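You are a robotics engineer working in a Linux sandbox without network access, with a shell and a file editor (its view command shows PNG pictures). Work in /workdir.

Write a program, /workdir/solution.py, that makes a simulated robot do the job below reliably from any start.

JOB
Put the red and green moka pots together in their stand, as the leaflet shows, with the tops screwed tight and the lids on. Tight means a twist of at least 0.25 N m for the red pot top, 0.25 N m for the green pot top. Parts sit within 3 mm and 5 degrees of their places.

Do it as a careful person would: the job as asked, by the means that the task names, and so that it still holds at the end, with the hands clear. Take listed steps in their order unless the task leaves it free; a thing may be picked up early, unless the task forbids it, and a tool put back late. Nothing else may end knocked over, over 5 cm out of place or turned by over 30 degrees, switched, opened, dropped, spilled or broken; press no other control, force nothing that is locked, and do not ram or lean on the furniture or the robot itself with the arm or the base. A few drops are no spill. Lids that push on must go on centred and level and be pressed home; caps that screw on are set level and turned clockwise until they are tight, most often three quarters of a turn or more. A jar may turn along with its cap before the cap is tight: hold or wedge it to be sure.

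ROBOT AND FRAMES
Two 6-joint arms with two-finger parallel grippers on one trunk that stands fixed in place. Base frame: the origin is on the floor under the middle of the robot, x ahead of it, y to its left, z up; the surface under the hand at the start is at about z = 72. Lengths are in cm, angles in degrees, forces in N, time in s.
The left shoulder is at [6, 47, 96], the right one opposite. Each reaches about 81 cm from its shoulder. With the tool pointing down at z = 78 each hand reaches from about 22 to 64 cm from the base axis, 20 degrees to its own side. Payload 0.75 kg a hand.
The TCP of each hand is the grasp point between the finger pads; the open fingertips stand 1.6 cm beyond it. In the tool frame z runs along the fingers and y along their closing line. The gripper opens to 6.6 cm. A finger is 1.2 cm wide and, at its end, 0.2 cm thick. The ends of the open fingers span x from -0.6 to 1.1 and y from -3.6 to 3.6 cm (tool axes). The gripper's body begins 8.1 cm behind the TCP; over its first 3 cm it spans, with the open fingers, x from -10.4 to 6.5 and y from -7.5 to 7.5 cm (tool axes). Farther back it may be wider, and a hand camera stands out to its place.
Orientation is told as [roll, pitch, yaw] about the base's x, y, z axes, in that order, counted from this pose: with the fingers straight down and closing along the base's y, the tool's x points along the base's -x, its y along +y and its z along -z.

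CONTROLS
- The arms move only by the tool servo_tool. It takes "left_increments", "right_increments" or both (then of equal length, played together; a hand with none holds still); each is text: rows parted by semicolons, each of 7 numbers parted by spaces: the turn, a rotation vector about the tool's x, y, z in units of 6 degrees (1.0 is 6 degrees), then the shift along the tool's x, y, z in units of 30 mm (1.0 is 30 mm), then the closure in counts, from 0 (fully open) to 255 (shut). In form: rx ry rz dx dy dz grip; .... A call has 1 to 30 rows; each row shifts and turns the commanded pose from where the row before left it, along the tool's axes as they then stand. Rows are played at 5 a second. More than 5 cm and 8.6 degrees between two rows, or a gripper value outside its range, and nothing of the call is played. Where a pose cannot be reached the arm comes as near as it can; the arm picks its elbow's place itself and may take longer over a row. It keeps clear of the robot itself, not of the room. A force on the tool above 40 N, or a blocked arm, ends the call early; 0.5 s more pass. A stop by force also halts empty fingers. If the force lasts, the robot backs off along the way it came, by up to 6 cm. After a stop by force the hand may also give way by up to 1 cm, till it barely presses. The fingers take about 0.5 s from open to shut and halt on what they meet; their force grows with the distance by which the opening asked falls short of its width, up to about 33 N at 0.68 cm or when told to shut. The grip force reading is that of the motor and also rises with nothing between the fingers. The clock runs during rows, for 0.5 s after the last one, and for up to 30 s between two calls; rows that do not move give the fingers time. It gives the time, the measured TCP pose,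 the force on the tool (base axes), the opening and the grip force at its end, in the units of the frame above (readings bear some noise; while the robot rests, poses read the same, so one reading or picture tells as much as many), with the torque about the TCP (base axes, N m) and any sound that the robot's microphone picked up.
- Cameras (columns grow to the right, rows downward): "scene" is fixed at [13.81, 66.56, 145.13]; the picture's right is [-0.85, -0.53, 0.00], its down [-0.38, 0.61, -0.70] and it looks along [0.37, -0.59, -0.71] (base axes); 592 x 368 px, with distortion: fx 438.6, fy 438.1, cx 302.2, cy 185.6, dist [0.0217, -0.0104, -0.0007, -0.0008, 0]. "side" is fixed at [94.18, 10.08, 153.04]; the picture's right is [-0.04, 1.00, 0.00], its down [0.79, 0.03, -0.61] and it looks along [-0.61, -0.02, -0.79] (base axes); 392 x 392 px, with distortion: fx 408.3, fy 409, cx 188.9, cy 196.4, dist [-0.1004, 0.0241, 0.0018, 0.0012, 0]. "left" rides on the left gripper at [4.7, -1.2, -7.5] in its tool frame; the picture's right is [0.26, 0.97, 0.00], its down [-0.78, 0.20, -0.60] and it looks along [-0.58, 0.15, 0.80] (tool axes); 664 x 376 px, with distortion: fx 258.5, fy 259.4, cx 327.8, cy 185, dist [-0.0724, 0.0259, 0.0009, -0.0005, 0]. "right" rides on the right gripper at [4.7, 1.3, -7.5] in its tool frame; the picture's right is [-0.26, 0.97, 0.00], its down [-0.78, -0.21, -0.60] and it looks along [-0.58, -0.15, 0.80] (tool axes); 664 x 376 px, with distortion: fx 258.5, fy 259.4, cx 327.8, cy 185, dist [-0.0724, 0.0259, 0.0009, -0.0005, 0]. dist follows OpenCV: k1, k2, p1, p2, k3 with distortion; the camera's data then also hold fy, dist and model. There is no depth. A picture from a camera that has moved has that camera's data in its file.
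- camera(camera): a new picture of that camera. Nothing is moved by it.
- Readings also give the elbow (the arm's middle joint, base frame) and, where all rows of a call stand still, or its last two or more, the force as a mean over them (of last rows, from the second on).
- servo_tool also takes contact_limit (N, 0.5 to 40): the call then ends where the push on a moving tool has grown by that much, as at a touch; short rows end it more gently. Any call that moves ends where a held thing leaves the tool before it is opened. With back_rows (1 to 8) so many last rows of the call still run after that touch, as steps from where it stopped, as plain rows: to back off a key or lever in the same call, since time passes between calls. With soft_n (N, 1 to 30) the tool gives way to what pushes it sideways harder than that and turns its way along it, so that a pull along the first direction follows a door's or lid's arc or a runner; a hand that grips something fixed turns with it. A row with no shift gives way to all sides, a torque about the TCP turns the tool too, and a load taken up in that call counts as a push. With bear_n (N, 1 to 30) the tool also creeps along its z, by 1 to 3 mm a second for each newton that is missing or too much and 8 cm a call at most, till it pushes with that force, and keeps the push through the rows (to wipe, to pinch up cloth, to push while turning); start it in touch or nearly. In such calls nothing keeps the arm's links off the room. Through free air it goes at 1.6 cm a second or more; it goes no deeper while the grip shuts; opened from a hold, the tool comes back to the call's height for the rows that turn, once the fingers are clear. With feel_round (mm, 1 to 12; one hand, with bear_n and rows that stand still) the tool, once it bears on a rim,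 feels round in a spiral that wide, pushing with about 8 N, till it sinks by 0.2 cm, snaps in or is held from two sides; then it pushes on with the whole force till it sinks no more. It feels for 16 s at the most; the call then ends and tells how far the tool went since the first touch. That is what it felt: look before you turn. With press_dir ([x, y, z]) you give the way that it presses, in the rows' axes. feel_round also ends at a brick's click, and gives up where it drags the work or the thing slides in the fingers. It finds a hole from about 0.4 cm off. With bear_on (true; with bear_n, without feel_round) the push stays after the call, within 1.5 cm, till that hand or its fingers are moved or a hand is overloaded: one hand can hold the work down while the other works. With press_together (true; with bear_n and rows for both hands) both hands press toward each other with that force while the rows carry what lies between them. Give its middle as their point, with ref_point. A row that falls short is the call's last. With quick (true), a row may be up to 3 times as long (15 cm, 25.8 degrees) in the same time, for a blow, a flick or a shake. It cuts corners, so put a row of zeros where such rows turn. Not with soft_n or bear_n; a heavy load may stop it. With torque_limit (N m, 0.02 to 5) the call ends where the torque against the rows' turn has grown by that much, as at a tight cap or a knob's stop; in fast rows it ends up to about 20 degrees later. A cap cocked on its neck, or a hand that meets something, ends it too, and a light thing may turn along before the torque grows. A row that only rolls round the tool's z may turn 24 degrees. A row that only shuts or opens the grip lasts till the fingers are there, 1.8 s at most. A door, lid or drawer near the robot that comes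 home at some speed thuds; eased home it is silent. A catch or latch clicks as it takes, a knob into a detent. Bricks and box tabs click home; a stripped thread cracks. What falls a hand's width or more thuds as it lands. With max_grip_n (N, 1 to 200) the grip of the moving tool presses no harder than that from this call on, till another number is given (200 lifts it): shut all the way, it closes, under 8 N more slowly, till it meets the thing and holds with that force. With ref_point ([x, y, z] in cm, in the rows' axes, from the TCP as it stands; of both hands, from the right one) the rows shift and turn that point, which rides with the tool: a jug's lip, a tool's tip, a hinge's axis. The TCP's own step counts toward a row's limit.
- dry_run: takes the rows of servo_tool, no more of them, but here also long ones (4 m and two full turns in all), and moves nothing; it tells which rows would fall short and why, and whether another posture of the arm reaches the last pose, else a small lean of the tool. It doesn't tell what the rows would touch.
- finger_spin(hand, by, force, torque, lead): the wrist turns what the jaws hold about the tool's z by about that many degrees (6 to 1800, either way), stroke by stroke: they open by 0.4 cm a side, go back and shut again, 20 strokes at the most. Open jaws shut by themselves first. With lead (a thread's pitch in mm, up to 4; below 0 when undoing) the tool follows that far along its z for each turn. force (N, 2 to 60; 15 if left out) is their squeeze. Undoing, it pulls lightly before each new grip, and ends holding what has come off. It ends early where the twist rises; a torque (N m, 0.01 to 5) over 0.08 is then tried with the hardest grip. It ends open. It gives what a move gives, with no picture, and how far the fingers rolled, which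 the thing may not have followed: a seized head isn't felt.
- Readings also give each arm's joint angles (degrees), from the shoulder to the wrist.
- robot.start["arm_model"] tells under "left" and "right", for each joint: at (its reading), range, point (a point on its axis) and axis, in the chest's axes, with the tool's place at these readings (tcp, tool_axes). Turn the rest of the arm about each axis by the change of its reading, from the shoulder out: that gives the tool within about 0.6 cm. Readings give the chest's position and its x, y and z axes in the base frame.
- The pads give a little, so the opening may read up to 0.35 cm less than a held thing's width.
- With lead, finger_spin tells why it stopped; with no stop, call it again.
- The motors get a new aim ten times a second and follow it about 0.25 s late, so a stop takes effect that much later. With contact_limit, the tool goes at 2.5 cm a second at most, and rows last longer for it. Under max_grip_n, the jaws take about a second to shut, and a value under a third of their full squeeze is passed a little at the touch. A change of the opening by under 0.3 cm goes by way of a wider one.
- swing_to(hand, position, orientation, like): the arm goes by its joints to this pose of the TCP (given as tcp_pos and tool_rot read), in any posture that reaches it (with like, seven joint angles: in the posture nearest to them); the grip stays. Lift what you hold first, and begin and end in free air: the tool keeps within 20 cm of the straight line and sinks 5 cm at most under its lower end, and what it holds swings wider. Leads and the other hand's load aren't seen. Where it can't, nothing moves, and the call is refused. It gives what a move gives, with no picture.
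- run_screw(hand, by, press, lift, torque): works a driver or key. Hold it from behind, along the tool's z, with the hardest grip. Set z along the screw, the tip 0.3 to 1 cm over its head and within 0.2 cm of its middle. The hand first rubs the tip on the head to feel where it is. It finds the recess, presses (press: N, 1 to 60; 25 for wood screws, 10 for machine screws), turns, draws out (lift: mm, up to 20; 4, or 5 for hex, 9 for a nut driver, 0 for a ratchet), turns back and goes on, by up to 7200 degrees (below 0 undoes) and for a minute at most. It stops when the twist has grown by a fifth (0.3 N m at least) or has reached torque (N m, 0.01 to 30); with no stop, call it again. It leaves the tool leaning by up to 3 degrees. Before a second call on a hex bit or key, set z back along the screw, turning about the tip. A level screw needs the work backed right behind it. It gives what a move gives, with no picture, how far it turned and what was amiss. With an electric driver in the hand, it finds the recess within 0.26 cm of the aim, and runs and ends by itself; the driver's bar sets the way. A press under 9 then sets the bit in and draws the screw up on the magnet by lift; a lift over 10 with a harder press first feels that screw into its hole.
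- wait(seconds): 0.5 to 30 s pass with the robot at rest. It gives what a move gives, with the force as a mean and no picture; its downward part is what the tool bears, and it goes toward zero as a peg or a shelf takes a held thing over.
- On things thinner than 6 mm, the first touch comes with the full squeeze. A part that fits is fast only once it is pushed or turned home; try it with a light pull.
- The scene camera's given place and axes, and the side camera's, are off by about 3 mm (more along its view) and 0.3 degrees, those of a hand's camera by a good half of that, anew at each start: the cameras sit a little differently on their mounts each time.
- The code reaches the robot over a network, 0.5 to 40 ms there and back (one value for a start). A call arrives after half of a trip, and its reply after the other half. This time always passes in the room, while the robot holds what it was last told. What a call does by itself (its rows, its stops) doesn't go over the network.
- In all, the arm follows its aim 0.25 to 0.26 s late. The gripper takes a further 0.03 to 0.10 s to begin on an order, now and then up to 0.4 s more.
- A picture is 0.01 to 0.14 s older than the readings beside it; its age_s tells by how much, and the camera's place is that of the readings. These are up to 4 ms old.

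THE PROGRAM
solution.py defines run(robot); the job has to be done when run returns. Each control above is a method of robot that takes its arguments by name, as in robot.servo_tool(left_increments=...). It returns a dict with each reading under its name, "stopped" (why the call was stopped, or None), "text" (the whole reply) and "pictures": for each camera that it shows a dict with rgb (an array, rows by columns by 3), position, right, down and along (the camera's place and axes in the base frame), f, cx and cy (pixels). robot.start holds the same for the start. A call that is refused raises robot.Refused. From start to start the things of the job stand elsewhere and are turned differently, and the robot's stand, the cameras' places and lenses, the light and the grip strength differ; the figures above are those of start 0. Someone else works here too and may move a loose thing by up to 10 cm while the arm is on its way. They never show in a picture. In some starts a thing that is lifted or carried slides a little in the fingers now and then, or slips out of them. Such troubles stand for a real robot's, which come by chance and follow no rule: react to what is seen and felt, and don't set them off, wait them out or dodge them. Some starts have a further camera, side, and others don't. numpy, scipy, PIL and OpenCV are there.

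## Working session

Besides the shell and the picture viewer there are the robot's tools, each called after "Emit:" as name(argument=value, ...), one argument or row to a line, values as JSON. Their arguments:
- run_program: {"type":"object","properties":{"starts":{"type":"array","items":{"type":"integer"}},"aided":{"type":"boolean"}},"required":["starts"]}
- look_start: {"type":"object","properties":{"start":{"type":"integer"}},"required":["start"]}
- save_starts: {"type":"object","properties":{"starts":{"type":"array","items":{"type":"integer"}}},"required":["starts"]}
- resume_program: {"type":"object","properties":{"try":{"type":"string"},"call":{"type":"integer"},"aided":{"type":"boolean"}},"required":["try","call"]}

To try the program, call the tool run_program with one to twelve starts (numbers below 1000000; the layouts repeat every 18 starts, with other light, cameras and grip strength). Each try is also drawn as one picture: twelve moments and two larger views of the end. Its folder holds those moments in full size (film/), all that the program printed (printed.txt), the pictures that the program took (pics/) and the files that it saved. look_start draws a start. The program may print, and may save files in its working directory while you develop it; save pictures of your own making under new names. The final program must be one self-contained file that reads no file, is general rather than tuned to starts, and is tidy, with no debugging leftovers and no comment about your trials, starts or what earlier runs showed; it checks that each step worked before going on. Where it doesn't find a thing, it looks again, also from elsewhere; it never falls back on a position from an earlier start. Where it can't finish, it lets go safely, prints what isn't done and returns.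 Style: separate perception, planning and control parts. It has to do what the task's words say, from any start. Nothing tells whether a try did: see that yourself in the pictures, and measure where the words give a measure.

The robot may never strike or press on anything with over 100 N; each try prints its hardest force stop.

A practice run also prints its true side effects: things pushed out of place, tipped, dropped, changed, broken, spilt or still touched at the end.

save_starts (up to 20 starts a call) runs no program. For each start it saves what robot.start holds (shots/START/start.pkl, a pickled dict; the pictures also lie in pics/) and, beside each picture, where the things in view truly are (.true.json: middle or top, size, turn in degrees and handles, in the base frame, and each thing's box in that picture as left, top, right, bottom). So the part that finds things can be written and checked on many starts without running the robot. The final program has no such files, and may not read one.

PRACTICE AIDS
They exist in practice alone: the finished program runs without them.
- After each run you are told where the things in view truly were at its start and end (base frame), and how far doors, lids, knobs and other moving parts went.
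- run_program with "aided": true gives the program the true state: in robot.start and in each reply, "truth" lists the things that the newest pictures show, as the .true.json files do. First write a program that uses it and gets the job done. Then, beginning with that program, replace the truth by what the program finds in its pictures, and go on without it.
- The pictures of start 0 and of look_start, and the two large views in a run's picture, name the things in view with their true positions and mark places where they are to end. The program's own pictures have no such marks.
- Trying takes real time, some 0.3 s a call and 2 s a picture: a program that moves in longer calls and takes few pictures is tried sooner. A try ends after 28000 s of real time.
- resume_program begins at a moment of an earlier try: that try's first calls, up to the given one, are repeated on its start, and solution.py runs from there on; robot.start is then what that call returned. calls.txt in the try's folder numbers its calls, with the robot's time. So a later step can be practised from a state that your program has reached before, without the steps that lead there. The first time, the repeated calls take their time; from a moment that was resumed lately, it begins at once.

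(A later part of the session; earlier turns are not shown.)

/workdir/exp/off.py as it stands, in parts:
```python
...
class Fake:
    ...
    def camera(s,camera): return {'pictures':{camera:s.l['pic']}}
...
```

```bash
cd /workdir && cat src/y_job.py
```

```text
# ======================================================================================
# Control: the job
# ======================================================================================

MOST_STEPS, MOST_SETBACKS, MOST_STROKES = 100, 9, 9  # in the whole job, in one step and on one top
MOST_GAP = {"boiler": 0.65, "funnel": 0.95, "gasket": 0.3, "plate": 0.28, "top": 0.55, "lid": 0.38}  # to let go at
MAY_HANG = ("gasket", "lid")  # by one side, on the rim of the part under them
DROP_HEIGHT = 0.8  # a funnel is let go this far over its seat, where the fingers still clear the boiler
RUNNING_STROKES = 3  # more than the whole thread takes
RUNNING_PRESS, TIGHTENING_PRESS = 11.0, 20.0  # N on a top; they keep the boiler from turning along
MOST_PUSH = 30.0  # N as read; the push grows as the pot rolls along the pocket's wall
WEDGE_ROLL = rad(45)  # only within this roll do the fingers hold against a push across the arm
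WEDGES = {0: 10.0, 4: 3.0, 8: 3.0}  # at these steps of the tightening, N more against the pocket's wall
SEATED_TWIST, MOST_TWIST = 0.12, 0.62  # N m
TIGHT_TWISTS = (0.42, 0.385, 0.35)  # N m with the wrist's friction, asked for in turn; a weak grip can't give the first


class Setback(Exception):
    """A step didn't work. `lost` is the thing that has to be looked for, if there is one."""

    def __init__(self, text, lost=None):
        super().__init__(text)
        self.lost = lost


class Impasse(Exception):
    """The job can't be finished."""


class Job:
    def __init__(self, robot):
        self.readings = dict(robot.start)
        self.arms = {side: Arm(robot, self.readings, side) for side in ("left", "right")}
        self.arm = self.arms["right"]  # the one that is out over the board
        self.bench = self.planner = self.hold = self.stand_home = None
        self.drags, self.tight, self.screwed, self.to_inspect = [], set(), set(), list(SIZES)
        self.seatings = collections.Counter()

    # ---------------------------------------------------------------------------- moving

    def hand_and_load(self):
        """Points round the hand and what it holds, in the tool frame, and the things that it holds."""
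        points = hand_points(self.arm.opening)
        if self.hold is None:
            return points, []
        return np.vstack([points, self.hold.grasp.to_world(hull_points(self.hold.part.shape))]), [self.hold.part]

    def check_move(self, stopped):
        hold, arm = self.hold, self.arm
        if hold and abs(arm.opening - hold.opening) > 0.45:
            hold.part.pose = arm.pose @ hold.grasp
            arm.rest(4)
            hold.opening = arm.opening
            if arm.opening < 0.55:
                self.hold = None
                arm.aim_opening(1.5)
            raise Setback(f"the {hold.part} slipped in the fingers", hold.part)
        if stopped:
            raise Setback(f"the {arm.side} arm was stopped: {stopped}")

    def travel(self, goal):
        arm = self.arm
        if self.planner is None:
            poses = arm.chain.line(arm.pose, goal, 4.0)
        else:
            poses = self.planner.route(arm.side, arm.pose, goal, *self.hand_and_load())
        self.check_move(arm.follow(poses, rest=1))
        miss = norm(arm.pose.point - poses[-1].point)
        if miss > 1.8:  # after a row that fell short, the robot goes on from another pose
            arm.forget_command()
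        if miss > 3.0 and self.planner is not None:
            raise Setback(f"the {arm.side} hand didn't get where it was sent")

    def park(self):
        self.travel(parking_pose(self.arm.chain))

    def use(self, side):
        if side != self.arm.side:
            self.park()
            self.arm = self.arms[side]
        return self.arm

    def look_from(self, pose):
        if self.planner is not None:
            pose = self.arm.chain.drawn_in(self.planner.raised(pose, *self.hand_and_load()), 1.0)
        self.travel(pose)
        return self.arm.look()

    def look_past_load(self, pose=None):
        view = self.arm.look() if pose is None else self.look_from(pose)
        if self.hold:
            view.hide((view.tool @ self.hold.grasp).to_world(hull_points(self.hold.part.shape)))
        return view

    # --------------------------------------------------------------------------- finding

    def look_over_board(self, middle):
        sides = [self.arm.side] + [side for side in self.arms if side != self.arm.side and not self.hold]
        return [self.look_past_load(pose) for side in sides for pose in survey_poses(self.use(side).chain, middle)]

    def first_survey(self):
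        """Calibrates the arms and finds the board, the stand and the parts."""
        glimpse = glimpse_board([self.arms[name].view(picture) if name in self.arms else View(picture)
                                 for name, picture in self.readings["pictures"].items()])
        middle = np.array([45.0, 0.0, BOARD_HEIGHT]) if glimpse is None else glimpse.point
        calibrations = {side: arm.calibration for side, arm in self.arms.items()}
        self.use("left")
        views = []
        for shift in SURVEY_SHIFTS:
            views += self.look_over_board(middle + shift)
            information = calibrate(views, calibrations)
            board = find_board(views)
            stand = board and find_stand(views, board.pose)
            if stand is None:
                continue
            board.pose.point[2], middle = stand.pose.point[2], board.pose.point
            parts = find_parts(views, board.pose, list(SHAPES.values()))
            if len(parts) == len(SHAPES):
                refine(views, calibrations, information, [stand, *parts.values()])
                board.pose.point[2] = stand.pose.point[2]
                self.bench, self.stand_home = Bench(board, stand, parts), stand.pose.point
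                self.planner = Planner({side: arm.chain for side, arm in self.arms.items()}, self.bench)
                return
        raise Impasse("not all the things were found")

    def locate(self, thing, views, near=None):
        """Updates the place of a thing from the views. Tells whether it showed in them."""
        bench, board = self.bench, self.bench.board.pose
        if thing is bench.stand:
            uppermost = [bench.base(size) for size in SIZES]
            found = find_loaded_stand(views, board, thing.pose, uppermost) if bench.placed else find_stand(views, board)
            if found:
                bench.move_stand(found.pose)
            return found is not None
        alike = [part for part in bench.loose() if part.shape.kind == thing.shape.kind
                 and (part is thing or near is None or norm((part.pose.point - near)[:2]) < 12.0)]
        others = [part for part in bench.parts.values() if part not in alike]
        found = find_parts(views, board, [part.shape for part in alike], others, RESTING_HEIGHTS, near)
        seated = replace(thing, pose=upright(bench.seat(thing.shape), thing.pose.yaw))
        if thing.shape not in found and norm((thing.pose.point - seated.pose.point)[:2]) < 3.0:
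            if shows(views, board, seated):
                found[thing.shape] = seated
        if thing.shape in found:
            for shape, part in found.items():
                bench.parts[shape].pose = part.pose
        return thing.shape in found

    def locate_fallen(self, thing, views):
        """The same for a part that may have fallen over."""
        if thing.shape is None or not thing.shape.profile:
            return False
        others = self.bench.obstacles([thing, self.bench.stand])
        pose = find_fallen(views, self.bench.board.pose, thing.shape, others.cylinders)
        thing.pose = pose or thing.pose
        return pose is not None

    def search(self, thing, nearby):
        """Looks for a thing that isn't where it was: `nearby` first, then all over the board."""
        close = []
        if nearby:
            point = at_height(thing.pose.point, self.bench.floor)
            close = [self.look_past_load(pose) for pose in search_poses(self.arm.chain, point, self.look_past_load())]
            if self.locate(thing, close, point):
                return
        for shift in SURVEY_SHIFTS[:2]:
            views = self.look_over_board(self.bench.board.pose.point + shift)
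            if self.locate(thing, views) or self.locate_fallen(thing, close + views):
                return
        raise Impasse(f"the {thing} can't be found")

    def measure_stand(self, view):
        """Updates the stand's place. Tells whether it showed there, or None if it is hardly in view."""
        stand = self.bench.stand
        for shape in self.bench.placed:
            view.hide(self.bench.parts[shape].pose.to_world(hull_points(shape)))
        if view.sees(stand.pose.to_world(stand.outline.points)).mean() < 0.12:
            return None
        pose = measure(view, stand)
        if pose is not None:
            self.bench.move_stand(pose)
        return pose is not None

    def check_stand(self, view):
        if self.measure_stand(view) is False:
            raise Setback("the stand isn't where it was", self.bench.stand)

    def measure_base(self, view, size):
        """Updates the place of the thing that the next part of a pot goes onto. Tells whether it showed."""
        base = self.bench.base(size)
        if base is self.bench.stand:
            return bool(self.measure_stand(view))
        pose = measure(view, as_seated(base))
        if pose is not None:
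            self.bench.align_stack(size, replace(base, pose=pose).middle)
        return pose is not None

    def measure_hold(self, view):
        """Updates how the part sits in the hand, and leaves it out of the view. Tells whether it showed."""
        part = self.hold.part
        part.pose = view.tool @ self.hold.grasp
        pose = measure(view, part, span=0.6, rise=0.3, tilt=0.03, askew=True)
        if pose is not None:
            part.pose, self.hold.grasp = pose, view.tool.inverse @ pose
        view.hide(part.pose.to_world(hull_points(part.shape)))
        return pose is not None

    def accept_seated(self, view, part):
        """Counts a part as placed if it sits right. With each try at setting it, a slight doubt counts less."""
        return cocking(view, part) < 0.8 + 0.2 * self.seatings[part.shape] and self.bench.settle(part)

    # ------------------------------------------------------------------ picking and placing

    def close_on(self, goal, depth, width, squeeze, thing):
        """Lowers the open fingers `depth` deep beside a thing, to `goal`, and grips it."""
        arm = self.arm
        room = np.clip((arm.opening - width) / 4, 0.1, 0.2)
        self.check_move(arm.move(goal.shifted(UP * (depth + 0.9)), 0.7, fine=True))
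        arm.settle(goal, FINGERTIP, within=0.7 * room)
        if arm.sink(goal, FINGERTIP, within=room, step=0.4) > 0.35:
            arm.rise(depth)
            self.planner.blocked.append(goal)
            raise Setback(f"the fingers met something on their way to the {thing}", thing if thing.fallen else None)
        arm.set_opening(0.0, squeeze)
        if abs(arm.opening - width) > 0.45:
            self.open_and_rise(depth)
            raise Setback(f"the fingers missed the {thing}", thing)

    def open_and_rise(self, depth):
        self.hold = None
        self.arm.relax()
        self.arm.set_opening(open_width(self.arm.opening + 0.1))
        self.arm.rise(depth + 0.3, FINGERTIP)

    def pick(self, part):
        move = self.planner.move(part)
        if not np.isfinite(move.cost):
            raise Impasse(f"no hand can bring the {part} to its place")
        self.use(move.side).aim_opening(open_width(part.shape.held_width))
        if move.rights:
            self.pick_fallen(part, move)
        else:
            self.pick_upright(part, move)

    def pick_upright(self, part, move):
        """Takes a part, unless it turns out to sit in its place."""
        shape, arm = part.shape, self.arm
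        self.travel(move.hand_pose(upright(part.pose.point + UP * look_height(shape))))
        view = arm.look()
        pose = measure(view, part, tilt=0.02, askew=shape.kind in MAY_HANG)
        if pose is None:
            raise Setback(f"the {part} isn't where it was", part)
        part.pose = pose
        if self.accept_seated(view, part):
            return
        foot = pose.to_world([0, 0, shape.held_height]) - UP * shape.held_height
        self.close_on(move.hand_pose(upright(foot)), shape.overlap, shape.held_width, shape.squeeze, part)
        self.hold = Hold(part, move, arm.pose.inverse @ pose, arm.opening, arm.look())
        self.measure_hold(self.hold.view)
        self.check_move(arm.rise(HOLDER_HEIGHT + 0.2 if shape.kind == "funnel" else 0.7, self.hold.grasp.point))

    def pick_fallen(self, part, move):
        shape, arm, goal = part.shape, self.arm, move.hand_pose(part.pose)
        self.travel(goal.shifted(UP * (shape.radius + 3.0)))
        self.close_on(goal, shape.radius + 1.0, shape.held_width - 0.2, shape.squeeze + 5, part)
        self.hold = Hold(part, move, arm.pose.inverse @ part.pose, arm.opening, arm.look())
        self.hold.view.hide(part.pose.to_world(hull_points(shape)))
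        self.check_move(arm.rise(1.5))

    def put(self):
        yaw = self.planner.seating_yaw(self.hold)
        if yaw is None:
            self.put_aside()
        else:
            self.put_in_place(yaw)

    def lower(self, foot, yaw, entry, depth):
        """Lowers the held part toward `foot` and `depth` beyond. Returns how high over it it ends."""
        hold, shape = self.hold, self.hold.part.shape
        goal = hold.hand_pose(foot, yaw)
        fitting = hold.grasp.to_world([0, 0, shape.height if shape.kind == "funnel" else 0.0])
        self.travel(goal.shifted(UP * (entry + 1.1)))
        self.arm.settle(goal, fitting)
        gap = self.arm.sink(goal.shifted(-UP * depth), fitting) - depth
        self.check_move(None)
        hold.part.pose = self.arm.pose @ hold.grasp
        return gap

    def let_go(self):
        """Lets go of the held part and measures where it then lies. Returns the view of it."""
        part, arm = self.hold.part, self.arm
        self.open_and_rise(part.shape.overlap)
        self.check_move(arm.move(arm.pose.shifted(UP * 2.5), 1.0, fine=True, rest=1))
        view = arm.look()
        pose = measure(view, part, rise=0.3, tilt=0.065, askew=part.shape.kind in MAY_HANG)
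        if pose is None:
            raise Setback(f"the {part} didn't stay where it was put", part)
        part.pose = pose
        return view

    def put_aside(self):
        """Sets the held part down on a free spot of the board."""
        hold = self.hold
        place = self.planner.resting_place(hold)
        if place is None:
            raise Impasse(f"there is no room to set the {hold.part} down")
        if hold.move.rights:
            self.set_down_fallen(*place)
        else:
            self.set_down_upright(*place)

    def set_down_fallen(self, spot, yaw):
        """Lets go, draws the fingers back along their length, clear of any handle, and looks how the part rests."""
        part, arm = self.hold.part, self.arm
        self.lower(spot, yaw, 0.5, 1.0)
        self.hold = None
        arm.relax()
        arm.set_opening(OPEN_WIDTH)
        arm.move(arm.pose.shifted(-6.0 * arm.pose.axes[:, 2]), 0.5, fine=True)
        self.search(part, nearby=True)
        if part.fallen:
            raise Setback(f"the {part} doesn't stand yet")

    def set_down_upright(self, spot, yaw):
        hold = self.hold
        slide = hold.part.shape.overlap + 0.5  # the most that the part can have slid down
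        held = self.measure_hold(self.look_from(hold.hand_pose(spot + UP * (slide + 2.0), yaw)))
        self.lower(spot, yaw, 0.3 if held else slide, 0.6)
        hold.part.pose = upright(at_height(hold.part.pose.point, spot[2]), hold.part.pose.yaw)
        self.let_go()

    def line_up(self, yaw):
        """Measures the held part and the thing that it goes onto, in one picture."""
        hold, bench = self.hold, self.bench
        shape, base = hold.part.shape, bench.base(hold.part.shape.size)
        points, load = self.hand_and_load()
        above = self.planner.raised(hold.hand_pose(bench.seat(shape), yaw), points, load)
        for pose in self.planner.peek_poses(self.arm.side, above, points, hold.view, base, load):
            self.travel(pose)
            view = self.arm.look()
            held = self.measure_hold(view)
            if held and self.measure_base(view, shape.size):
                return
        if held:
            raise Setback(f"the {base} isn't where it was", bench.stand)
        raise Setback(f"the {hold.part} isn't in the hand as it was", hold.part)

    def put_in_place(self, yaw):
        hold, arm, bench = self.hold, self.arm, self.bench
        part, shape = hold.part, hold.part.shape
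        self.line_up(yaw)
        drop = DROP_HEIGHT * (shape.kind == "funnel")
        aside = 0.08 * level(hold.misses * rad(137)) * (hold.misses > 1)
        gap = self.lower(bench.seat(shape) + aside + UP * drop, yaw, shape.entry - drop, 0.0 if drop else 0.6)
        if gap > MOST_GAP[shape.kind]:
            hold.misses += 1
            arm.rise(shape.entry, hold.grasp.point)
            raise Setback(f"the {part} didn't go in")
        if drop or gap < -0.45:  # no touch has told that the pot is under it
            self.check_stand(self.look_past_load())
        part.pose = Pose(at_height(part.pose.point, bench.seat(shape)[2]), part.pose.axes)
        if shape.kind in ("gasket", "plate", "lid"):
            arm.press(8.0)
        self.seatings[shape] += 1
        if not self.accept_seated(self.let_go(), part):
            raise Setback(f"the {part} doesn't sit right")

    def drag_stand(self, shift):
        """Slides the stand by a pinch on the wall of an empty pocket."""
        stand, grip = self.bench.stand, self.planner.stand_grip(shift)
        if grip is None:
            self.drags.append(np.zeros(3))
            return
        side, goal, width = grip
        local = stand.pose.inverse @ goal
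        arm = self.use(side)
        arm.aim_opening(open_width(width))
        self.check_stand(self.look_from(goal.shifted(UP * 7.0)))
        self.close_on(stand.pose @ local, 0.7, width, 20, stand)
        start = arm.pose
        for share in (0.5, 1.0):
            if arm.move(start.shifted(shift * share), 0.5, fine=True):
                break
        self.drags.append(at_height(arm.pose.point - start.point, 0.0))
        self.bench.move_stand(stand.pose.shifted(self.drags[-1]))
        self.open_and_rise(0.7)
        self.check_stand(self.look_from(arm.pose.shifted(UP * 6.0)))

    # -------------------------------------------------------------------------- screwing

    def look_at_top(self, top):
        """Measures where a top sits on its boiler, and where its handle points."""
        shape, arm = top.shape, self.use(self.planner.screwing_side(top.pose.point)[0])
        arm.aim_opening(OPEN_WIDTH)
        view = self.look_from(self.planner.screwing_grip(arm.side, top).shifted(UP * shape.height))
        pose = measure(view, top, rise=0.3, tilt=0.02)
        if pose is None:
            raise Setback(f"the {top} isn't where it was", top)
        middle = replace(top, pose=pose).middle
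        top.pose = upright(at_height(middle, pose.point[2]), handle_yaw([view], shape, middle - UP * shape.height))
        self.bench.align_stack(shape.size, middle)

    def run_down(self):
        """Turns the gripped top as far as the wrist allows. Tells whether it began to resist."""
        self.arm.press(RUNNING_PRESS)
        return bool(self.arm.roll(self.arm.roll_room, torque_limit=SEATED_TWIST))

    def tighten(self, twist):
        """Turns the gripped top on, with its boiler wedged in the pocket. Tells whether it bore that twist."""
        arm, twists = self.arm, []
        if arm.roll(arm.roll_angle - WEDGE_ROLL):
            return False
        arm.press(TIGHTENING_PRESS)
        start, across = arm.pose.point, level(arm.chain.heading(arm.pose.point) + np.pi / 2)
        across *= math.copysign(1.0, across @ (self.stand_home - self.bench.stand.pose.point))
        for step in range(round((arm.roll_angle + WEDGE_ROLL) / rad(7))):
            if step in WEDGES and arm.bear(WEDGES[step] * across, below=7.0):
                break
            if arm.push > MOST_PUSH and arm.bear((arm.push - MOST_PUSH + 3.0) * UP):
                break
            if not arm.still_presses() or arm.roll(rad(7), rest=3) or not arm.still_presses():
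                break
            if norm((arm.pose.point - start)[:2]) > 0.8:
                break
            twists.append(arm.twist)
            if (step >= 6 and np.mean(twists[-3:]) > twist) or (step >= 1 and min(twists[-2:]) > MOST_TWIST):
                return True
        return False

    def screw(self, top):
        """Screws a top tight, stroke by stroke, and then turns the pot so that its handle points the right way."""
        shape, depth = top.shape, top.shape.height - COLLAR_HEIGHT
        twists = itertools.chain(TIGHT_TWISTS, itertools.repeat(TIGHT_TWISTS[-1]))
        for stroke in range(MOST_STROKES):
            self.look_at_top(top)
            if shape in self.tight and self.planner.handle_turn(top) < rad(5):
                break
            arm = self.arm
            self.close_on(self.planner.screwing_grip(arm.side, top), depth - 0.4, shape.held_width - 0.25, 200, top)
            grasp = arm.pose.inverse @ top.pose
            if shape not in self.tight and (stroke >= RUNNING_STROKES or self.run_down()):
                if arm.roll_angle > WEDGE_ROLL / 2 and self.tighten(next(twists)):
                    self.tight.add(shape)
            if shape in self.tight:
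                arm.relax()
                for _ in range(2):  # the wrist trails its command
                    arm.roll(min(self.planner.handle_turn(replace(top, pose=arm.pose @ grasp)), arm.roll_room))
            top.pose = upright(top.pose.point, (arm.pose @ grasp).yaw)
            self.bench.align_stack(shape.size, (arm.pose @ grasp).point)
            self.open_and_rise(depth)
        self.screwed.add(shape)

    # ----------------------------------------------------------------------- the whole job

    def step(self):
        """Does the next thing that has to be done. Returns False when nothing is left."""
        bench = self.bench
        tops = [bench.parts[shape] for shape in bench.placed - self.screwed if shape.kind == "top"]
        may_drag = not bench.placed and len(self.drags) < 2
        if self.hold:
            self.put()
        elif tops:
            self.screw(tops[0])
        elif may_drag and (shift := self.planner.stand_shift(self.stand_home, sum(self.drags))).any():
            self.drag_stand(shift)
        elif bench.loose():
            self.pick(bench.loose()[0])
        elif self.to_inspect:
            bench.doubt(self.to_inspect.pop())
        else:
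            return False
        return True

    def recover(self, setback, count):
        """Gets ready to try again after the `count`th setback in a step."""
        if self.hold and setback.lost is self.hold.part:
            self.put_aside()
        elif setback.lost:
            self.search(self.bench.stand if setback.lost.shape in self.bench.placed else setback.lost, count != 3)
        if self.hold and count % 2 == 0:
            self.bench.doubt(self.hold.part.shape.size)

    def work(self):
        self.first_survey()
        counts, pending = collections.Counter(), None
        for _ in range(MOST_STEPS):
            try:
                if pending:
                    self.recover(*pending)
                    pending = None
                if not self.step():
                    return
            except Setback as setback:
                print(f"Setback: {setback}")
                progress = len(self.bench.placed) + len(self.screwed)
                counts[progress] += 1
                pending = setback, counts[progress]
                if counts[progress] > MOST_SETBACKS:
                    raise Impasse(str(setback)) from setback
        raise Impasse("the job makes no progress")

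    def free_hand(self):
        if self.hold:
            self.put_aside()

    def left_undone(self):
        """What isn't done yet, in words."""
        placed = self.bench.placed if self.bench else set()
        return ([f"the {shape} isn't in its place" for shape in SHAPES.values() if shape not in placed]
                + [f"the {shape} isn't tight" for shape in placed - self.tight if shape.kind == "top"])


def run(robot):
    job = Job(robot)
    for task in (job.work, job.free_hand, job.park):
        try:
            task()
        except (Impasse, Setback, robot.Refused, ValueError, cv2.error) as error:
            print(f"Stopped: {error}")
    undone = job.left_undone()
    print("Not done: " + "; ".join(undone) if undone else "Both pots are put together.")
```

```bash
cd /workdir && grep -n camera runs/044_start202/calls.txt | sed -n '1,200p' | awk '$1+0>700 && $1+0<905' ; python3 - <<'E'
import cv2,numpy as np
d='runs/044_start202/pics/'
ims=[cv2.imread(d+n+'_left.png') for n in ['807','810','849','885','952','956']]
for n,i in zip(['807','810','849','885','952','956'],ims): cv2.putText(i,n,(10,30),0,1,(0,255,255),2)
cv2.imwrite('/tmp/m.png',np.vstack([np.hstack(ims[i:i+2]) for i in (0,2,4)]))
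E
sed -n 745,850p runs/044_start202/calls.txt | awk '{printf "%s:%s:%s  ",$1,$2,$4}'
```

```text
709:709 707.0 s camera
712:712 714.4 s camera
722:722 722.0 s camera
730:730 729.5 s camera
755:755 750.3 s camera
757:757 753.5 s camera
795:795 802.4 s camera
830:830 846.8 s camera
896:896 911.9 s camera
897:897 912.0 s camera
900:900 920.0 s camera
902:902 922.4 s camera
904:904 924.3 s camera
745:742.8:servo_tool  746:743.5:servo_tool  747:744.2:servo_tool  748:745.0:servo_tool  749:745.7:servo_tool  750:746.5:servo_tool  751:747.2:servo_tool  752:748.0:servo_tool  753:748.7:servo_tool  754:750.2:servo_tool  755:750.3:camera  756:753.5:servo_tool  757:753.5:camera  758:754.5:servo_tool  759:755.2:servo_tool  760:756.0:servo_tool  761:756.7:servo_tool  762:757.5:servo_tool  763:758.2:servo_tool  764:758.9:servo_tool  765:759.7:servo_tool  766:760.4:servo_tool  767:761.2:servo_tool  768:761.9:servo_tool  769:762.6:servo_tool  770:763.4:servo_tool  771:764.1:servo_tool  772:764.9:servo_tool  773:765.6:servo_tool  774:767.1:servo_tool  775:767.8:servo_tool  776:768.5:servo_tool  777:779.3:servo_tool  778:780.2:servo_tool  779:781.2:servo_tool  780:781.9:servo_tool  781:782.6:servo_tool  782:783.4:servo_tool  783:784.1:servo_tool  784:784.9:servo_tool  785:785.6:servo_tool  786:786.4:servo_tool  787:787.1:servo_tool  788:787.8:servo_tool  789:788.6:servo_tool  790:789.3:servo_tool  791:790.1:servo_tool  792:790.8:servo_tool  793:797.4:servo_tool  794:802.3:servo_tool  795:802.4:camera  796:803.6:servo_tool  797:804.3:servo_tool  798:805.1:servo_tool  799:805.8:servo_tool  800:806.5:servo_tool  801:807.3:servo_tool  802:808.0:servo_tool  803:808.8:servo_tool  804:809.5:servo_tool  805:810.2:servo_tool  806:811.0:servo_tool  807:811.7:servo_tool  808:813.2:servo_tool  809:813.9:servo_tool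  810:814.7:servo_tool  811:824.4:servo_tool  812:827.4:servo_tool  813:828.1:servo_tool  814:829.0:servo_tool  815:829.8:servo_tool  816:830.5:servo_tool  817:831.3:servo_tool  818:832.0:servo_tool  819:832.7:servo_tool  820:833.5:servo_tool  821:834.2:servo_tool  822:835.0:servo_tool  823:835.7:servo_tool  824:836.4:servo_tool  825:837.2:servo_tool  826:837.9:servo_tool  827:838.7:servo_tool  828:845.2:servo_tool  829:846.8:servo_tool  830:846.8:camera  831:848.0:servo_tool  832:848.8:servo_tool  833:849.5:servo_tool  834:850.2:servo_tool  835:851.0:servo_tool  836:851.7:servo_tool  837:852.5:servo_tool  838:853.2:servo_tool  839:853.9:servo_tool  840:854.7:servo_tool  841:855.4:servo_tool  842:856.2:servo_tool  843:856.9:servo_tool  844:857.6:servo_tool  845:858.4:servo_tool  846:859.1:servo_tool  847:859.9:servo_tool  848:860.7:servo_tool  849:861.6:servo_tool  850:862.4:servo_tool  
```

View /tmp/m.png

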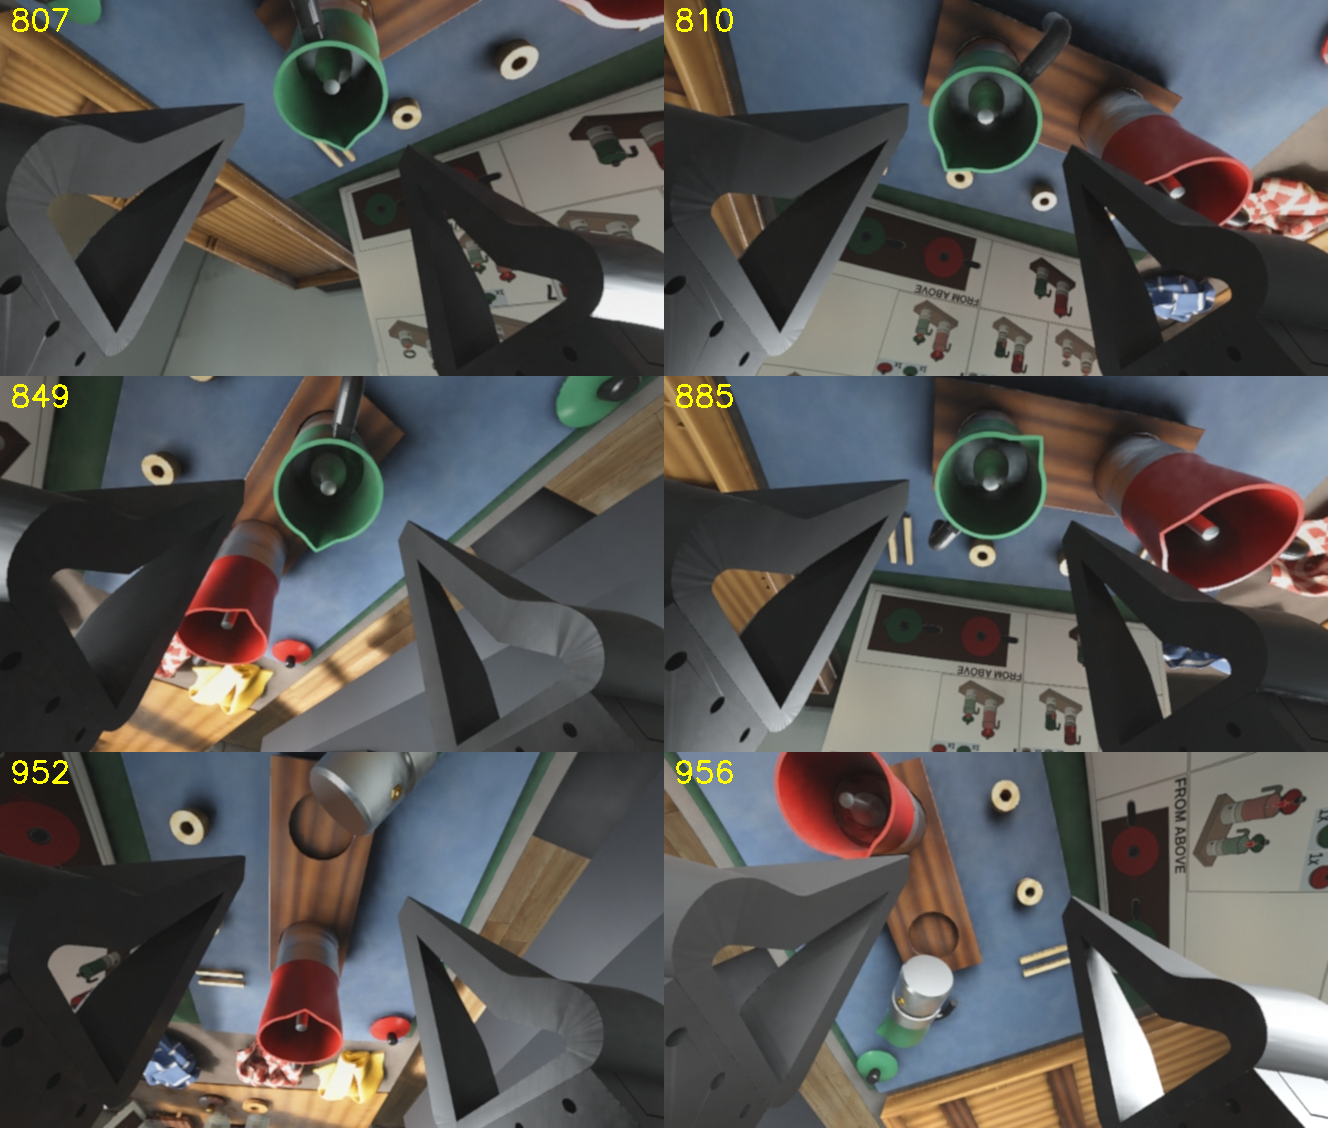

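```bash
cd /workdir && cat src/x_arm.py; cat exp/j1.py exp/go.py exp/dbg.py
```

```text
# ======================================================================================
# Control: one arm
# ======================================================================================

ROW_SHIFT, ROW_TURN = 3.0, rad(6.0)
SHOULDER = 1
SINKING_LEAD = rad(0.45)       # what the shoulder's command must be ahead for it to sink
RISING_LEAD = rad(-0.036)      # the same for rising, for each cm of reach
MOST_TRIM = rad(4.0)           # of any joint's command from its reading
COMPLIANCE = rad(1 / np.array([300, 250, 450, 100, 200, np.inf]))  # of each joint, for each N cm
FREE_PUSH, TOUCH_PUSH = 4.0, 7.2  # N that a sinking hand reads in free air, and when it has met something


class Arm:
    """Moves one hand in the calibrated frame and takes its pictures."""

    def __init__(self, robot, readings, side):
        self.robot, self.readings, self.side = robot, readings, side
        chest = Pose(np.array(readings["chest position"]), nearest_rotation(np.array(readings["chest axes"]).T))
        self.chain = Chain(readings["arm_model"][side], chest)
        self.calibration = Calibration(self.chain)
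        self.closure = 0
        self.forget_command()

    def read(self, name):
        return self.readings[f"{self.side}_{name}"]

    @property
    def read_pose(self):
        axes = Rotation.from_euler("xyz", self.read("tool_rot"), degrees=True).as_matrix() @ TOOL_DOWN
        return Pose(np.array(self.read("tcp_pos")), axes)

    @property
    def joints(self):
        """The joints' readings, refined by the finer reading of the tool's pose."""
        joints = rad(np.array(self.read("joint angles"))[MOVING_JOINTS])
        pose, jacobian, _ = self.chain.state(joints)
        weight = np.r_[[rad(0.03) / 0.01] * 3, [1.0] * 3]
        rows = np.vstack([jacobian * weight[:, None], np.eye(6)])
        wanted = np.r_[pose.error_to(self.read_pose) * weight, np.zeros(6)]
        return joints + np.linalg.lstsq(rows, wanted, rcond=None)[0]

    @property
    def pose(self):
        return self.calibration.tool(self.joints)

    @property
    def opening(self):
        return self.read("grip_width")

    @property
    def push(self):
        """The upward force on the tool, with the joints' friction in it."""
        return self.read("contact_force")[2]

    @property
    def steady_push(self):
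        """The push on a hand at rest, less the friction that then shows along the stretched arm."""
        return np.dot(self.read("contact_force"), UP - 0.28 * level(self.chain.heading(self.pose.point)))

    @property
    def twist(self):
        """The torque against a clockwise roll, with the joints' friction in it."""
        return self.read("moment")[2]

    def look(self):
        return self.view(self.robot.camera(camera=self.side)["pictures"][self.side])

    def view(self, picture):
        view = HandView(picture, self.side, self.joints, self.read_pose, self.opening)
        self.calibration.place(view)
        return view

    def play(self, commands, **options):
        """Plays a list of joint commands, a row or more each. Returns why it stopped, if it did."""
        rows, last = [], self.chain.pose(self.command)
        for joints in commands:
            pose = self.chain.pose(joints)
            shift, spin = pose.point - last.point, turn_of(last.axes.T @ pose.axes)
            count = max(1, math.ceil(norm(shift) / 4.5), math.ceil(deg(norm(spin)) / 8.0))
            for i in range(count):
                local = shift @ last.axes @ turn(spin * i / count)
                numbers = np.r_[spin / ROW_TURN, local / ROW_SHIFT] / count
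                rows.append(" ".join(f"{n:.5f}" for n in numbers))
            last = pose
        stopped = self.send(rows, **options)
        if not stopped:
            self.command = commands[-1]
        if len(commands) > 1:
            self.trims = []
        return stopped

    def send(self, rows, **options):
        for first in range(0, len(rows), 30):
            increments = "; ".join(f"{row} {self.closure}" for row in rows[first:first + 30])
            reply = self.robot.servo_tool(**{f"{self.side}_increments": increments}, **options)
            self.readings.update(reply)
            if reply["stopped"]:
                self.forget_command()
                return reply["stopped"]
        return None

    def forget_command(self):
        self.command, self.command_known = self.joints, False
        self.trims = []  # of the joints' commands from their readings, at each small step since the last long move

    def shoulder_lead(self, joints, sinking):
        wrist = self.chain.wrist(self.chain.pose(joints))
        return SINKING_LEAD if sinking else RISING_LEAD * norm((wrist - self.chain.shoulder)[:2])

    def follow(self, poses, fine=False, rest=0, **options):
        """Goes through the poses, with the shoulder's friction made up for.

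        With `fine`, the trim that the other joints have been given stays.
        """
        offsets, last = self.calibration.offsets, self.joints
        trim, commands = np.clip(self.command - last, -MOST_TRIM, MOST_TRIM), []
        for pose in poses:
            joints = self.chain.solve(pose, last + offsets) - offsets
            change = joints[SHOULDER] - last[SHOULDER]
            if abs(change) > rad(0.1):
                lead = self.shoulder_lead(joints, change > 0)
                if abs(lead - trim[SHOULDER]) > rad(0.6) or not fine:
                    trim[SHOULDER] = lead
                    if not commands:
                        commands.append(last + trim)
            if not fine:
                trim[np.arange(6) != SHOULDER] *= 0.5
            commands.append(joints + trim)
            last = joints
        before = self.joints
        stopped = self.play(commands + commands[-1:] * rest, **options)
        travel = (self.joints - before)[SHOULDER]
        if not (stopped or self.command_known) and abs(travel) > rad(1.0):
            self.command, self.command_known = self.joints, True
            self.command[SHOULDER] += trim[SHOULDER]
        return stopped

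    def move(self, pose, step=3.0, **options):
        """Goes straight to `pose`, `step` cm a row, rolling the way that the wrist's range allows."""
        return self.follow(self.chain.line(self.pose, pose, step), **options)

    def error(self, goal, tip):
        """How far the point `tip` of the tool frame, and the tool's axes, are from `goal`."""
        pose = self.pose
        return np.r_[goal.to_world(tip) - pose.to_world(tip), pose.error_to(goal)[3:]]

    def nudge(self, error, tip, sink=0.0, gain=0.6):
        """One small step against the error, sideways and in angle, and `sink` cm down."""
        self.trims.append(self.command - self.joints)
        pose, jacobian, _ = self.chain.state(self.joints + self.calibration.offsets)
        jacobian[:3] += np.cross(jacobian[3:].T, pose.axes @ tip).T
        step = np.linalg.solve(jacobian, [0, 0, -sink, 0, 0, 0])
        weight = 1 / np.r_[0.04, 0.04, 0.4, rad([0.6, 0.6, 0.6])]
        rows = np.vstack([jacobian * weight[:, None], np.diag(1 / rad([1.0, 0.01, 1.0, 1.0, 1.0, 1.0]))])
        wanted = np.r_[error * [1, 1, 0, 1, 1, 1] * weight, np.zeros(6)]
        return self.play([self.command + step + gain * np.linalg.lstsq(rows, wanted, rcond=None)[0]])

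    def settle(self, goal, tip=(0, 0, 0), within=0.06, angle=rad(0.8), tries=10):
        """Brings the point `tip` of the tool frame over or under where `goal` has it."""
        for attempt in range(tries + 1):
            error = self.error(goal, tip)
            if norm(error[:2]) < within and norm(error[3:]) < angle:
                return True
            if attempt == tries or self.nudge(error, tip):
                return False

    def sink(self, goal, tip=(0, 0, 0), within=0.1, step=0.25):
        """Sinks to `goal` in small steps, keeping in line, unless it meets something first.

        Returns the height that is left.
        """
        waited = 0
        for count in range(80):
            error = self.error(goal, tip)
            if -error[2] < 0.08 or (count and self.push > TOUCH_PUSH):
                break
            if self.read_pose.point[2] - self.chain.pose(self.command).point[2] > 4.0:  # the robot holds the arm back
                self.forget_command()
                break
            waited = waited + 1 if norm(error[:2]) > within and waited < 3 else 0
            if self.nudge(error, tip, 0.0 if waited else min(step, max(-error[2] * 0.7, 0.1))):
                break
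        return -self.error(goal, tip)[2]

    def rise(self, height, tip=(0, 0, 0), step=0.5):
        """Rises in small steps, keeping in line."""
        goal, command = self.pose.shifted(UP * height), self.command.copy()
        command[SHOULDER] = self.joints[SHOULDER] + 0.8 * self.shoulder_lead(self.joints, False)
        stopped = self.play([command])
        for _ in range(30):
            error = self.error(goal, tip)
            if stopped or error[2] < 0.1:
                break
            stopped = self.nudge(error, tip, -step)
        return stopped

    def bear(self, force, below=0.0):
        """Adds about this force to what the hand bears on a point so far below its TCP."""
        jacobian = self.chain.state(self.joints)[1]
        return self.play([self.command + COMPLIANCE * (np.r_[force, np.cross(force, UP * below)] @ jacobian)])

    def press(self, force):
        """Presses straight down with about this force, until the hand is relaxed or stopped."""
        for _ in range(8):
            missing = min(force + FREE_PUSH - self.steady_push, 9.0)
            if missing < 1.5 or self.bear(-0.75 * missing * UP):
                return

    def still_presses(self):
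        """Whether a press has lasted. An overload between two calls ends it and resets the command."""
        if self.steady_push < TOUCH_PUSH:
            self.forget_command()
        return self.steady_push >= TOUCH_PUSH

    def relax(self):
        """Stops pressing on whatever the hand touches, and leaves the joints the trim that keeps it in place."""
        if self.steady_push > 18.0:
            self.play([self.command + (self.joints - self.command) / 4])
            self.still_presses()
        return self.play([self.joints + np.median(self.trims or [0.0], axis=0) * (np.arange(6) != SHOULDER)])

    @property
    def roll_angle(self):
        """How far the hand is rolled counter-clockwise from the middle of its range."""
        return self.chain.roll(self.pose)

    @property
    def roll_room(self):
        """How far the hand can still roll clockwise."""
        return self.roll_angle + ROLL_RANGE

    def roll(self, angle, rest=0, **options):
        """Rolls the hand clockwise, if the angle is above zero."""
        if angle <= 0:
            return None
        clockwise = np.r_[np.zeros(5), np.sign(self.chain.axes[-1] @ self.chain.tool.axes[:, 2])]
        steps = np.linspace(0, angle, math.ceil(angle / rad(7.9)) + 1)[1:]
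        commands = [self.command + clockwise * step for step in steps]
        return self.play(commands + commands[-1:] * rest, **options)

    def rest(self, rows):
        return self.play([self.command] * rows)

    def aim_opening(self, width):
        """Sets the opening that the fingers take with the next move."""
        self.closure = int(np.clip(round(255 * (1 - width / OPEN_WIDTH)), 0, 255))

    def set_opening(self, width, force=200):
        self.aim_opening(width)
        return self.play([self.command], max_grip_n=force)


# dev wrapper: records pictures, fits, truth and job states
import time,traceback,copy,os,sys
NAMES={('boiler','large'):'large boiler',('boiler','small'):'small boiler',('funnel','large'):'large filled funnel',('funnel','small'):'small filled funnel',('gasket','large'):'large gasket',('gasket','small'):'small gasket',('plate','large'):'large filter plate',('plate','small'):'small filter plate',('top','large'):'red pot top',('top','small'):'green pot top',('lid','large'):'red pot lid',('lid','small'):'green pot lid'}
G={'fits':[]};LOG=open('log.txt','w')
def log(*a): print(*a,file=LOG,flush=True)
def tfoot(thing):
    T=G['R'].truth;n=NAMES[thing.shape.kind,thing.shape.size] if thing.shape else 'pot stand'
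    if n not in T: return None,None
    t=T[n];c=at_height(t['centre'],t['foot_top_z'][0])
    return (c+1.6*level(rad(t['yaw'])) if thing.shape and thing.shape.kind=='top' else c),t
_fit=fit_outline
def fit_outline(*a,**k):
    G.setdefault('all',[]).append(_fit(*a,**k));return G['all'][-1]
_measure=measure
def measure(view,thing,*a,**k):
    prior=thing.pose;G['all']=[];r=_measure(view,thing,*a,**k);f=next((x for x in G['all'] if x.pose is r),None) or max(G['all'],key=lambda x:x.support);c,t=tfoot(thing);who=sys._getframe(1).f_code.co_name;who2=sys._getframe(2).f_code.co_name
    i=len(G['R'].log)-1
    G['fits'].append(dict(kw=k,pic=i,who=who,who2=who2,key=thing.shape and (thing.shape.kind,thing.shape.size),prior=(prior.point,prior.axes),fit=(f.pose.point,f.pose.axes),support=f.support,seen=f.seen,free=np.packbits(view.free>.5),cal=G['job'].arms[view.side].calibration.values.copy()))
    log('  [%d #%d] %s/%s %s'%(i,G['R'].n,who2,who,thing),f.pose.point,'d',f.pose.point-prior.point,'tilt',deg(f.pose.axes[:2,2]).round(1),'sup %.2f seen %.2f'%(f.support,f.seen),'' if r else 'NONE','' if c is None else '| true %s off %s t%s y%s'%(c.round(1),f.pose.point-c,t['tilt'],t['yaw']))
    return r
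_cocking=cocking
def cocking(view,part):
    r=_cocking(view,part)
    if r: log('  cocking %s %.2f true t%s'%(part,r,(tfoot(part)[1] or {}).get('tilt')))
    return r
def state(job):
    b=job.bench;P=lambda p:(p.point,p.axes);h=job.hold
    return dict(arms={s:(a.calibration.values,a.command,a.command_known,a.closure) for s,a in job.arms.items()},side=job.arm.side,board=P(b.board.pose),stand=P(b.stand.pose),parts={(s.kind,s.size):P(p.pose) for s,p in b.parts.items()},placed=[(s.kind,s.size) for s in b.placed],tight=[(s.kind,s.size) for s in job.tight],aimed=[(s.kind,s.size) for s in job.screwed],home=job.stand_home,drags=job.drags,hold=h and ((h.part.shape.kind,h.part.shape.size),{k:(P(v) if isinstance(v,Pose) else v) for k,v in vars(h.move).items()},P(h.grasp)),model=job.readings['arm_model'])
def restore(job,S):
    for s,a in job.arms.items(): a.calibration.values,a.command,a.command_known,a.closure=S['arms'][s]
    job.arm=job.arms[S['side']]
    job.bench=b=Bench(Thing(BOARD_OUTLINE,Pose(*S['board'])),Thing(STAND_OUTLINE,Pose(*S['stand'])),{SHAPES[k]:Thing(outline_of(SHAPES[k]),Pose(*p),SHAPES[k]) for k,p in S['parts'].items()})
    b.placed={SHAPES[k] for k in S['placed']};job.tight={SHAPES[k] for k in S['tight']};job.screwed={SHAPES[k] for k in S.get('aimed',[])};job.stand_home=S['home'];job.drags=S['drags']
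    job.planner=Planner({s:a.chain for s,a in job.arms.items()},b)
    if S['hold']:
        k,m,g=S['hold'];job.hold=Hold(b.parts[SHAPES[k]],Move(**{a:(Pose(*v) if isinstance(v,tuple) else v) for a,v in m.items()}),Pose(*g),job.arm.opening,job.arm.look());job.measure_hold(job.hold.view)
def wrapm(cls,name,before=None,after=None):
    f=getattr(cls,name)
    def g(s,*a,**k):
        n=G['R'].n
        if before: before(s,*a,**k)
        r=f(s,*a,**k)
        if after: after(s,n,r,*a,**k)
        return r
    g.__code__=g.__code__.replace(co_name=name);setattr(cls,name,g)
def brief(A):
    L=A.readings;d=A.side;P=A.pose
    return 'p %s F %s M %s w %s %s'%(P.point,L[d+'_contact_force'],L[d+'_moment'],L[d+'_grip_width'],L[d+'_finger_force'])
def b_step(job):
    n=G['R'].n+G['n0'];G['states'][n]=copy.deepcopy(state(job));log('== step at call',n,'t %.0f real %.0f'%(job.readings['time_s'],time.time()-G['t0']))
    if G.get('stop') and G['stop'](job): raise Impasse('dev stop')
wrapm(Job,'step',b_step)
wrapm(Job,'recover',lambda j,s,c:log('!! SETBACK',c,s,'| lost',s.lost))
wrapm(Planner,'move',after=lambda p,n,m,part:log('pick',part,'%s lean %.0f yaw %.0f cost %.1f spot %s'%(m.side,deg(math.atan2(m.grip.axes[0,2],-m.grip.axes[2,2])),deg(m.yaw),m.cost,m.spot),'RIGHTS hand tilt %.0f stance %.0f'%(deg(m.hand_pose(part.pose).tilt),deg(m.stance.tilt)) if m.rights else ''))
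def a_fallen(j,n,r,thing,views):
    c,t=tfoot(thing)
    log('  locate_fallen',thing,r,len(views),'pics to',len(G['R'].log)-1,thing.shape and thing.pose.to_world([0,0,thing.shape.height/2]),'tilt %.0f'%deg(math.acos(np.clip(thing.pose.axes[2,2],-1,1))),t and (t['centre'],t['tilt']))
wrapm(Job,'locate_fallen',after=a_fallen)
def a_loc(j,n,r,thing,views,near=None):
    c,t=tfoot(thing);log('  locate',thing,r,len(views),'pics to',len(G['R'].log)-1,thing.pose.point,t and (t['centre'],t['tilt']))
wrapm(Job,'locate',after=a_loc)
wrapm(Job,'drag_stand',lambda j,s:log('drag',s))
wrapm(Arm,'settle',after=lambda A,n,r,goal,tip=(0,0,0),**k:log('  settle',r,G['R'].n-n,A.error(goal,tip)[:3],deg(A.error(goal,tip)[3:])))
wrapm(Arm,'sink',after=lambda A,n,r,goal,tip=(0,0,0),**k:log('  sink left %.2f'%r,G['R'].n-n,A.error(goal,tip)[:2],brief(A)))
def b_rise(A,*a,**k): G['p']=A.pose.point
wrapm(Arm,'rise',b_rise,lambda A,n,r,*a,**k:log('  rise',G['R'].n-n,A.pose.point-G['p'],r or ''))
wrapm(Arm,'set_opening',after=lambda A,n,r,*a,**k:log('  grip',a,brief(A),r or ''))
def b_roll(A,*a,**k): G['room']=A.roll_room
wrapm(Arm,'roll',b_roll,lambda A,n,r,ang,*a,**k:log('  roll %.0f did %.0f'%(deg(ang),deg(G['room']-A.roll_room)),k,'#',G['R'].n,brief(A),'tilt %.1f'%deg(A.pose.tilt),(r or '')[:90]))
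wrapm(Arm,'press',after=lambda A,n,r,f:log('  press',f,G['R'].n-n,brief(A),'tilt %.1f'%deg(A.pose.tilt)))
wrapm(Job,'measure_hold',after=lambda j,n,r,v:log('    grasp',j.hold.grasp.point,deg(j.hold.grasp.axes[:2,2]).round(1)))
_run=run
def dev_run(robot,resume=None,stop=None):
    R=G['R']=Rec(robot);G.update(states={},t0=time.time(),n0=0,stop=stop)
    init=Job.__init__
    if resume:
        S=pickle.load(open('/workdir/runs/%s/states.pkl'%resume[0],'rb'))[resume[1]];G['n0']=resume[1];R.start=dict(R.start,arm_model=S['model'])
        Job.first_survey=lambda job:restore(job,S)
    def init2(job,r): init(job,r);G['job']=job
    Job.__init__=init2
    try: _run(R)
    except Exception: traceback.print_exc(file=sys.stdout)
    finally:
        print('calls',R.n,'pics',len(R.log),'t',R.last['time_s'],'real %.0f'%(time.time()-G['t0']))
        pickle.dump(G['states'],open('states.pkl','wb'));R.save(fits=G['fits'])
def run(robot): dev_run(robot)
import pickle,time
np.set_printoptions(precision=2,suppress=True,linewidth=200)
class Rec:
    """records pictures and truth"""
    limit,most,t0=3600,2100,time.time()
    def __init__(s,robot):
        s.r=robot;s.start=robot.start;s.Refused=robot.Refused;s.last=dict(robot.start);s.log=[];s.truth={};s.tag='';s.n=0;s.note(robot.start);s.f=open('trace.txt','w')
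    def note(s,r):
        for t in (r.get('truth') or []): s.truth[t['name']]=t
    def __getattr__(s,name):
        def f(**k):
            if time.time()-s.t0>s.limit or s.n>s.most: raise SystemError('dev limit')
            r=getattr(s.r,name)(**k);s.last.update(r);s.note(r);s.n+=1
            if name!='camera':
                d='left' if ('left_increments' in k or k.get('hand')=='left') else 'right'
                s.f.write(f"{s.n} {name} {d} rows {k.get(d+'_increments','').count(';')+1} { {a:b for a,b in k.items() if not a.endswith('increments')} } p {r.get(d+'_tcp_pos')} rot {r.get(d+'_tool_rot')} F {r.get(d+'_contact_force')} M {r.get(d+'_moment')} w {r.get(d+'_grip_width')} {r.get(d+'_finger_force')} {[l for l in r['text'].split(chr(10)) if not l.startswith(('left','right','chest','time','stops so'))]}\n");s.f.flush()
            if name=='camera': s.log.append(dict(tag=s.tag,n=s.n,cam=k['camera'],pic=r['pictures'][k['camera']],truth=dict(s.truth),read={k:v for k,v in s.last.items() if k not in('pictures','text','truth')}))
            return r
        return f
    def save(s,**k): pickle.dump(dict(log=s.log,model=s.start.get('arm_model'),**k),open('log.pkl','wb'))
def tr(R,*ns):
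    for n in ns:
        t=R.truth[n];print('   truth',n,t['centre'],'yaw',t['yaw'],'tilt',t['tilt'],t['foot_top_z'])
def show(A,tag):
    L=A.readings;d=A.side;P=A.pose
    print(tag,'#',A.robot.n,'p',P.point,'rpy',Rotation.from_matrix(P.axes@TOOL_DOWN).as_euler('xyz',degrees=True).round(1),'F',L[d+'_contact_force'],'M',L[d+'_moment'],'w',L[d+'_grip_width'],L[d+'_finger_force'],[l[:150] for l in L['text'].split('\n') if not l.startswith(('left','right','chest','time','stops so'))] or '')
CALX={'left':np.array([0.27,0.48,-0.33,-1.76,1.48,1.54,0.14,0.03,0.11,0.11,-0.28,-0.03]),'right':np.array([0.67,0.26,0,-1.15,-0.38,0.73,-0.08,0.08,-0.02,0.01,-0.11,-0.01])}
def arms0(robot):
    R=Rec(robot);rd=dict(robot.start)
    if 'arm_model' not in rd: rd['arm_model']=pickle.load(open('/workdir/shots/0/start.pkl','rb'))['arm_model']
    out=[]
    for s in('left','right'):
        A=Arm(R,rd,s);x=CALX[s].copy();x[:6]=rad(x[:6]);x[9:]=rad(x[9:]);A.calibration.values=x;out.append(A)
    return R,*out
DEBUG=[]
```

```bash
cd /workdir && cat > solution.py <<'E'
import numpy as np
def run(robot):
    def show(tag, r):
        print(tag, {k[5:]: v for k, v in r.items() if k.startswith('left')})
        for t in r.get('truth') or []:
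            if t['name'] in ('green pot top', 'small boiler', 'pot stand'):
                print('   ', t['name'], t['centre'], 'yaw', t['yaw'], 'tilt', t['tilt'], t['foot_top_z'])
    show('start', robot.start)
    print(robot.start['text'][-400:])
    for c in ('left', 'scene'):
        show(c, robot.camera(camera=c))
    robot.wait(seconds=1)
    show('left', robot.camera(camera='left'))
E
```

```text
(no output)
```

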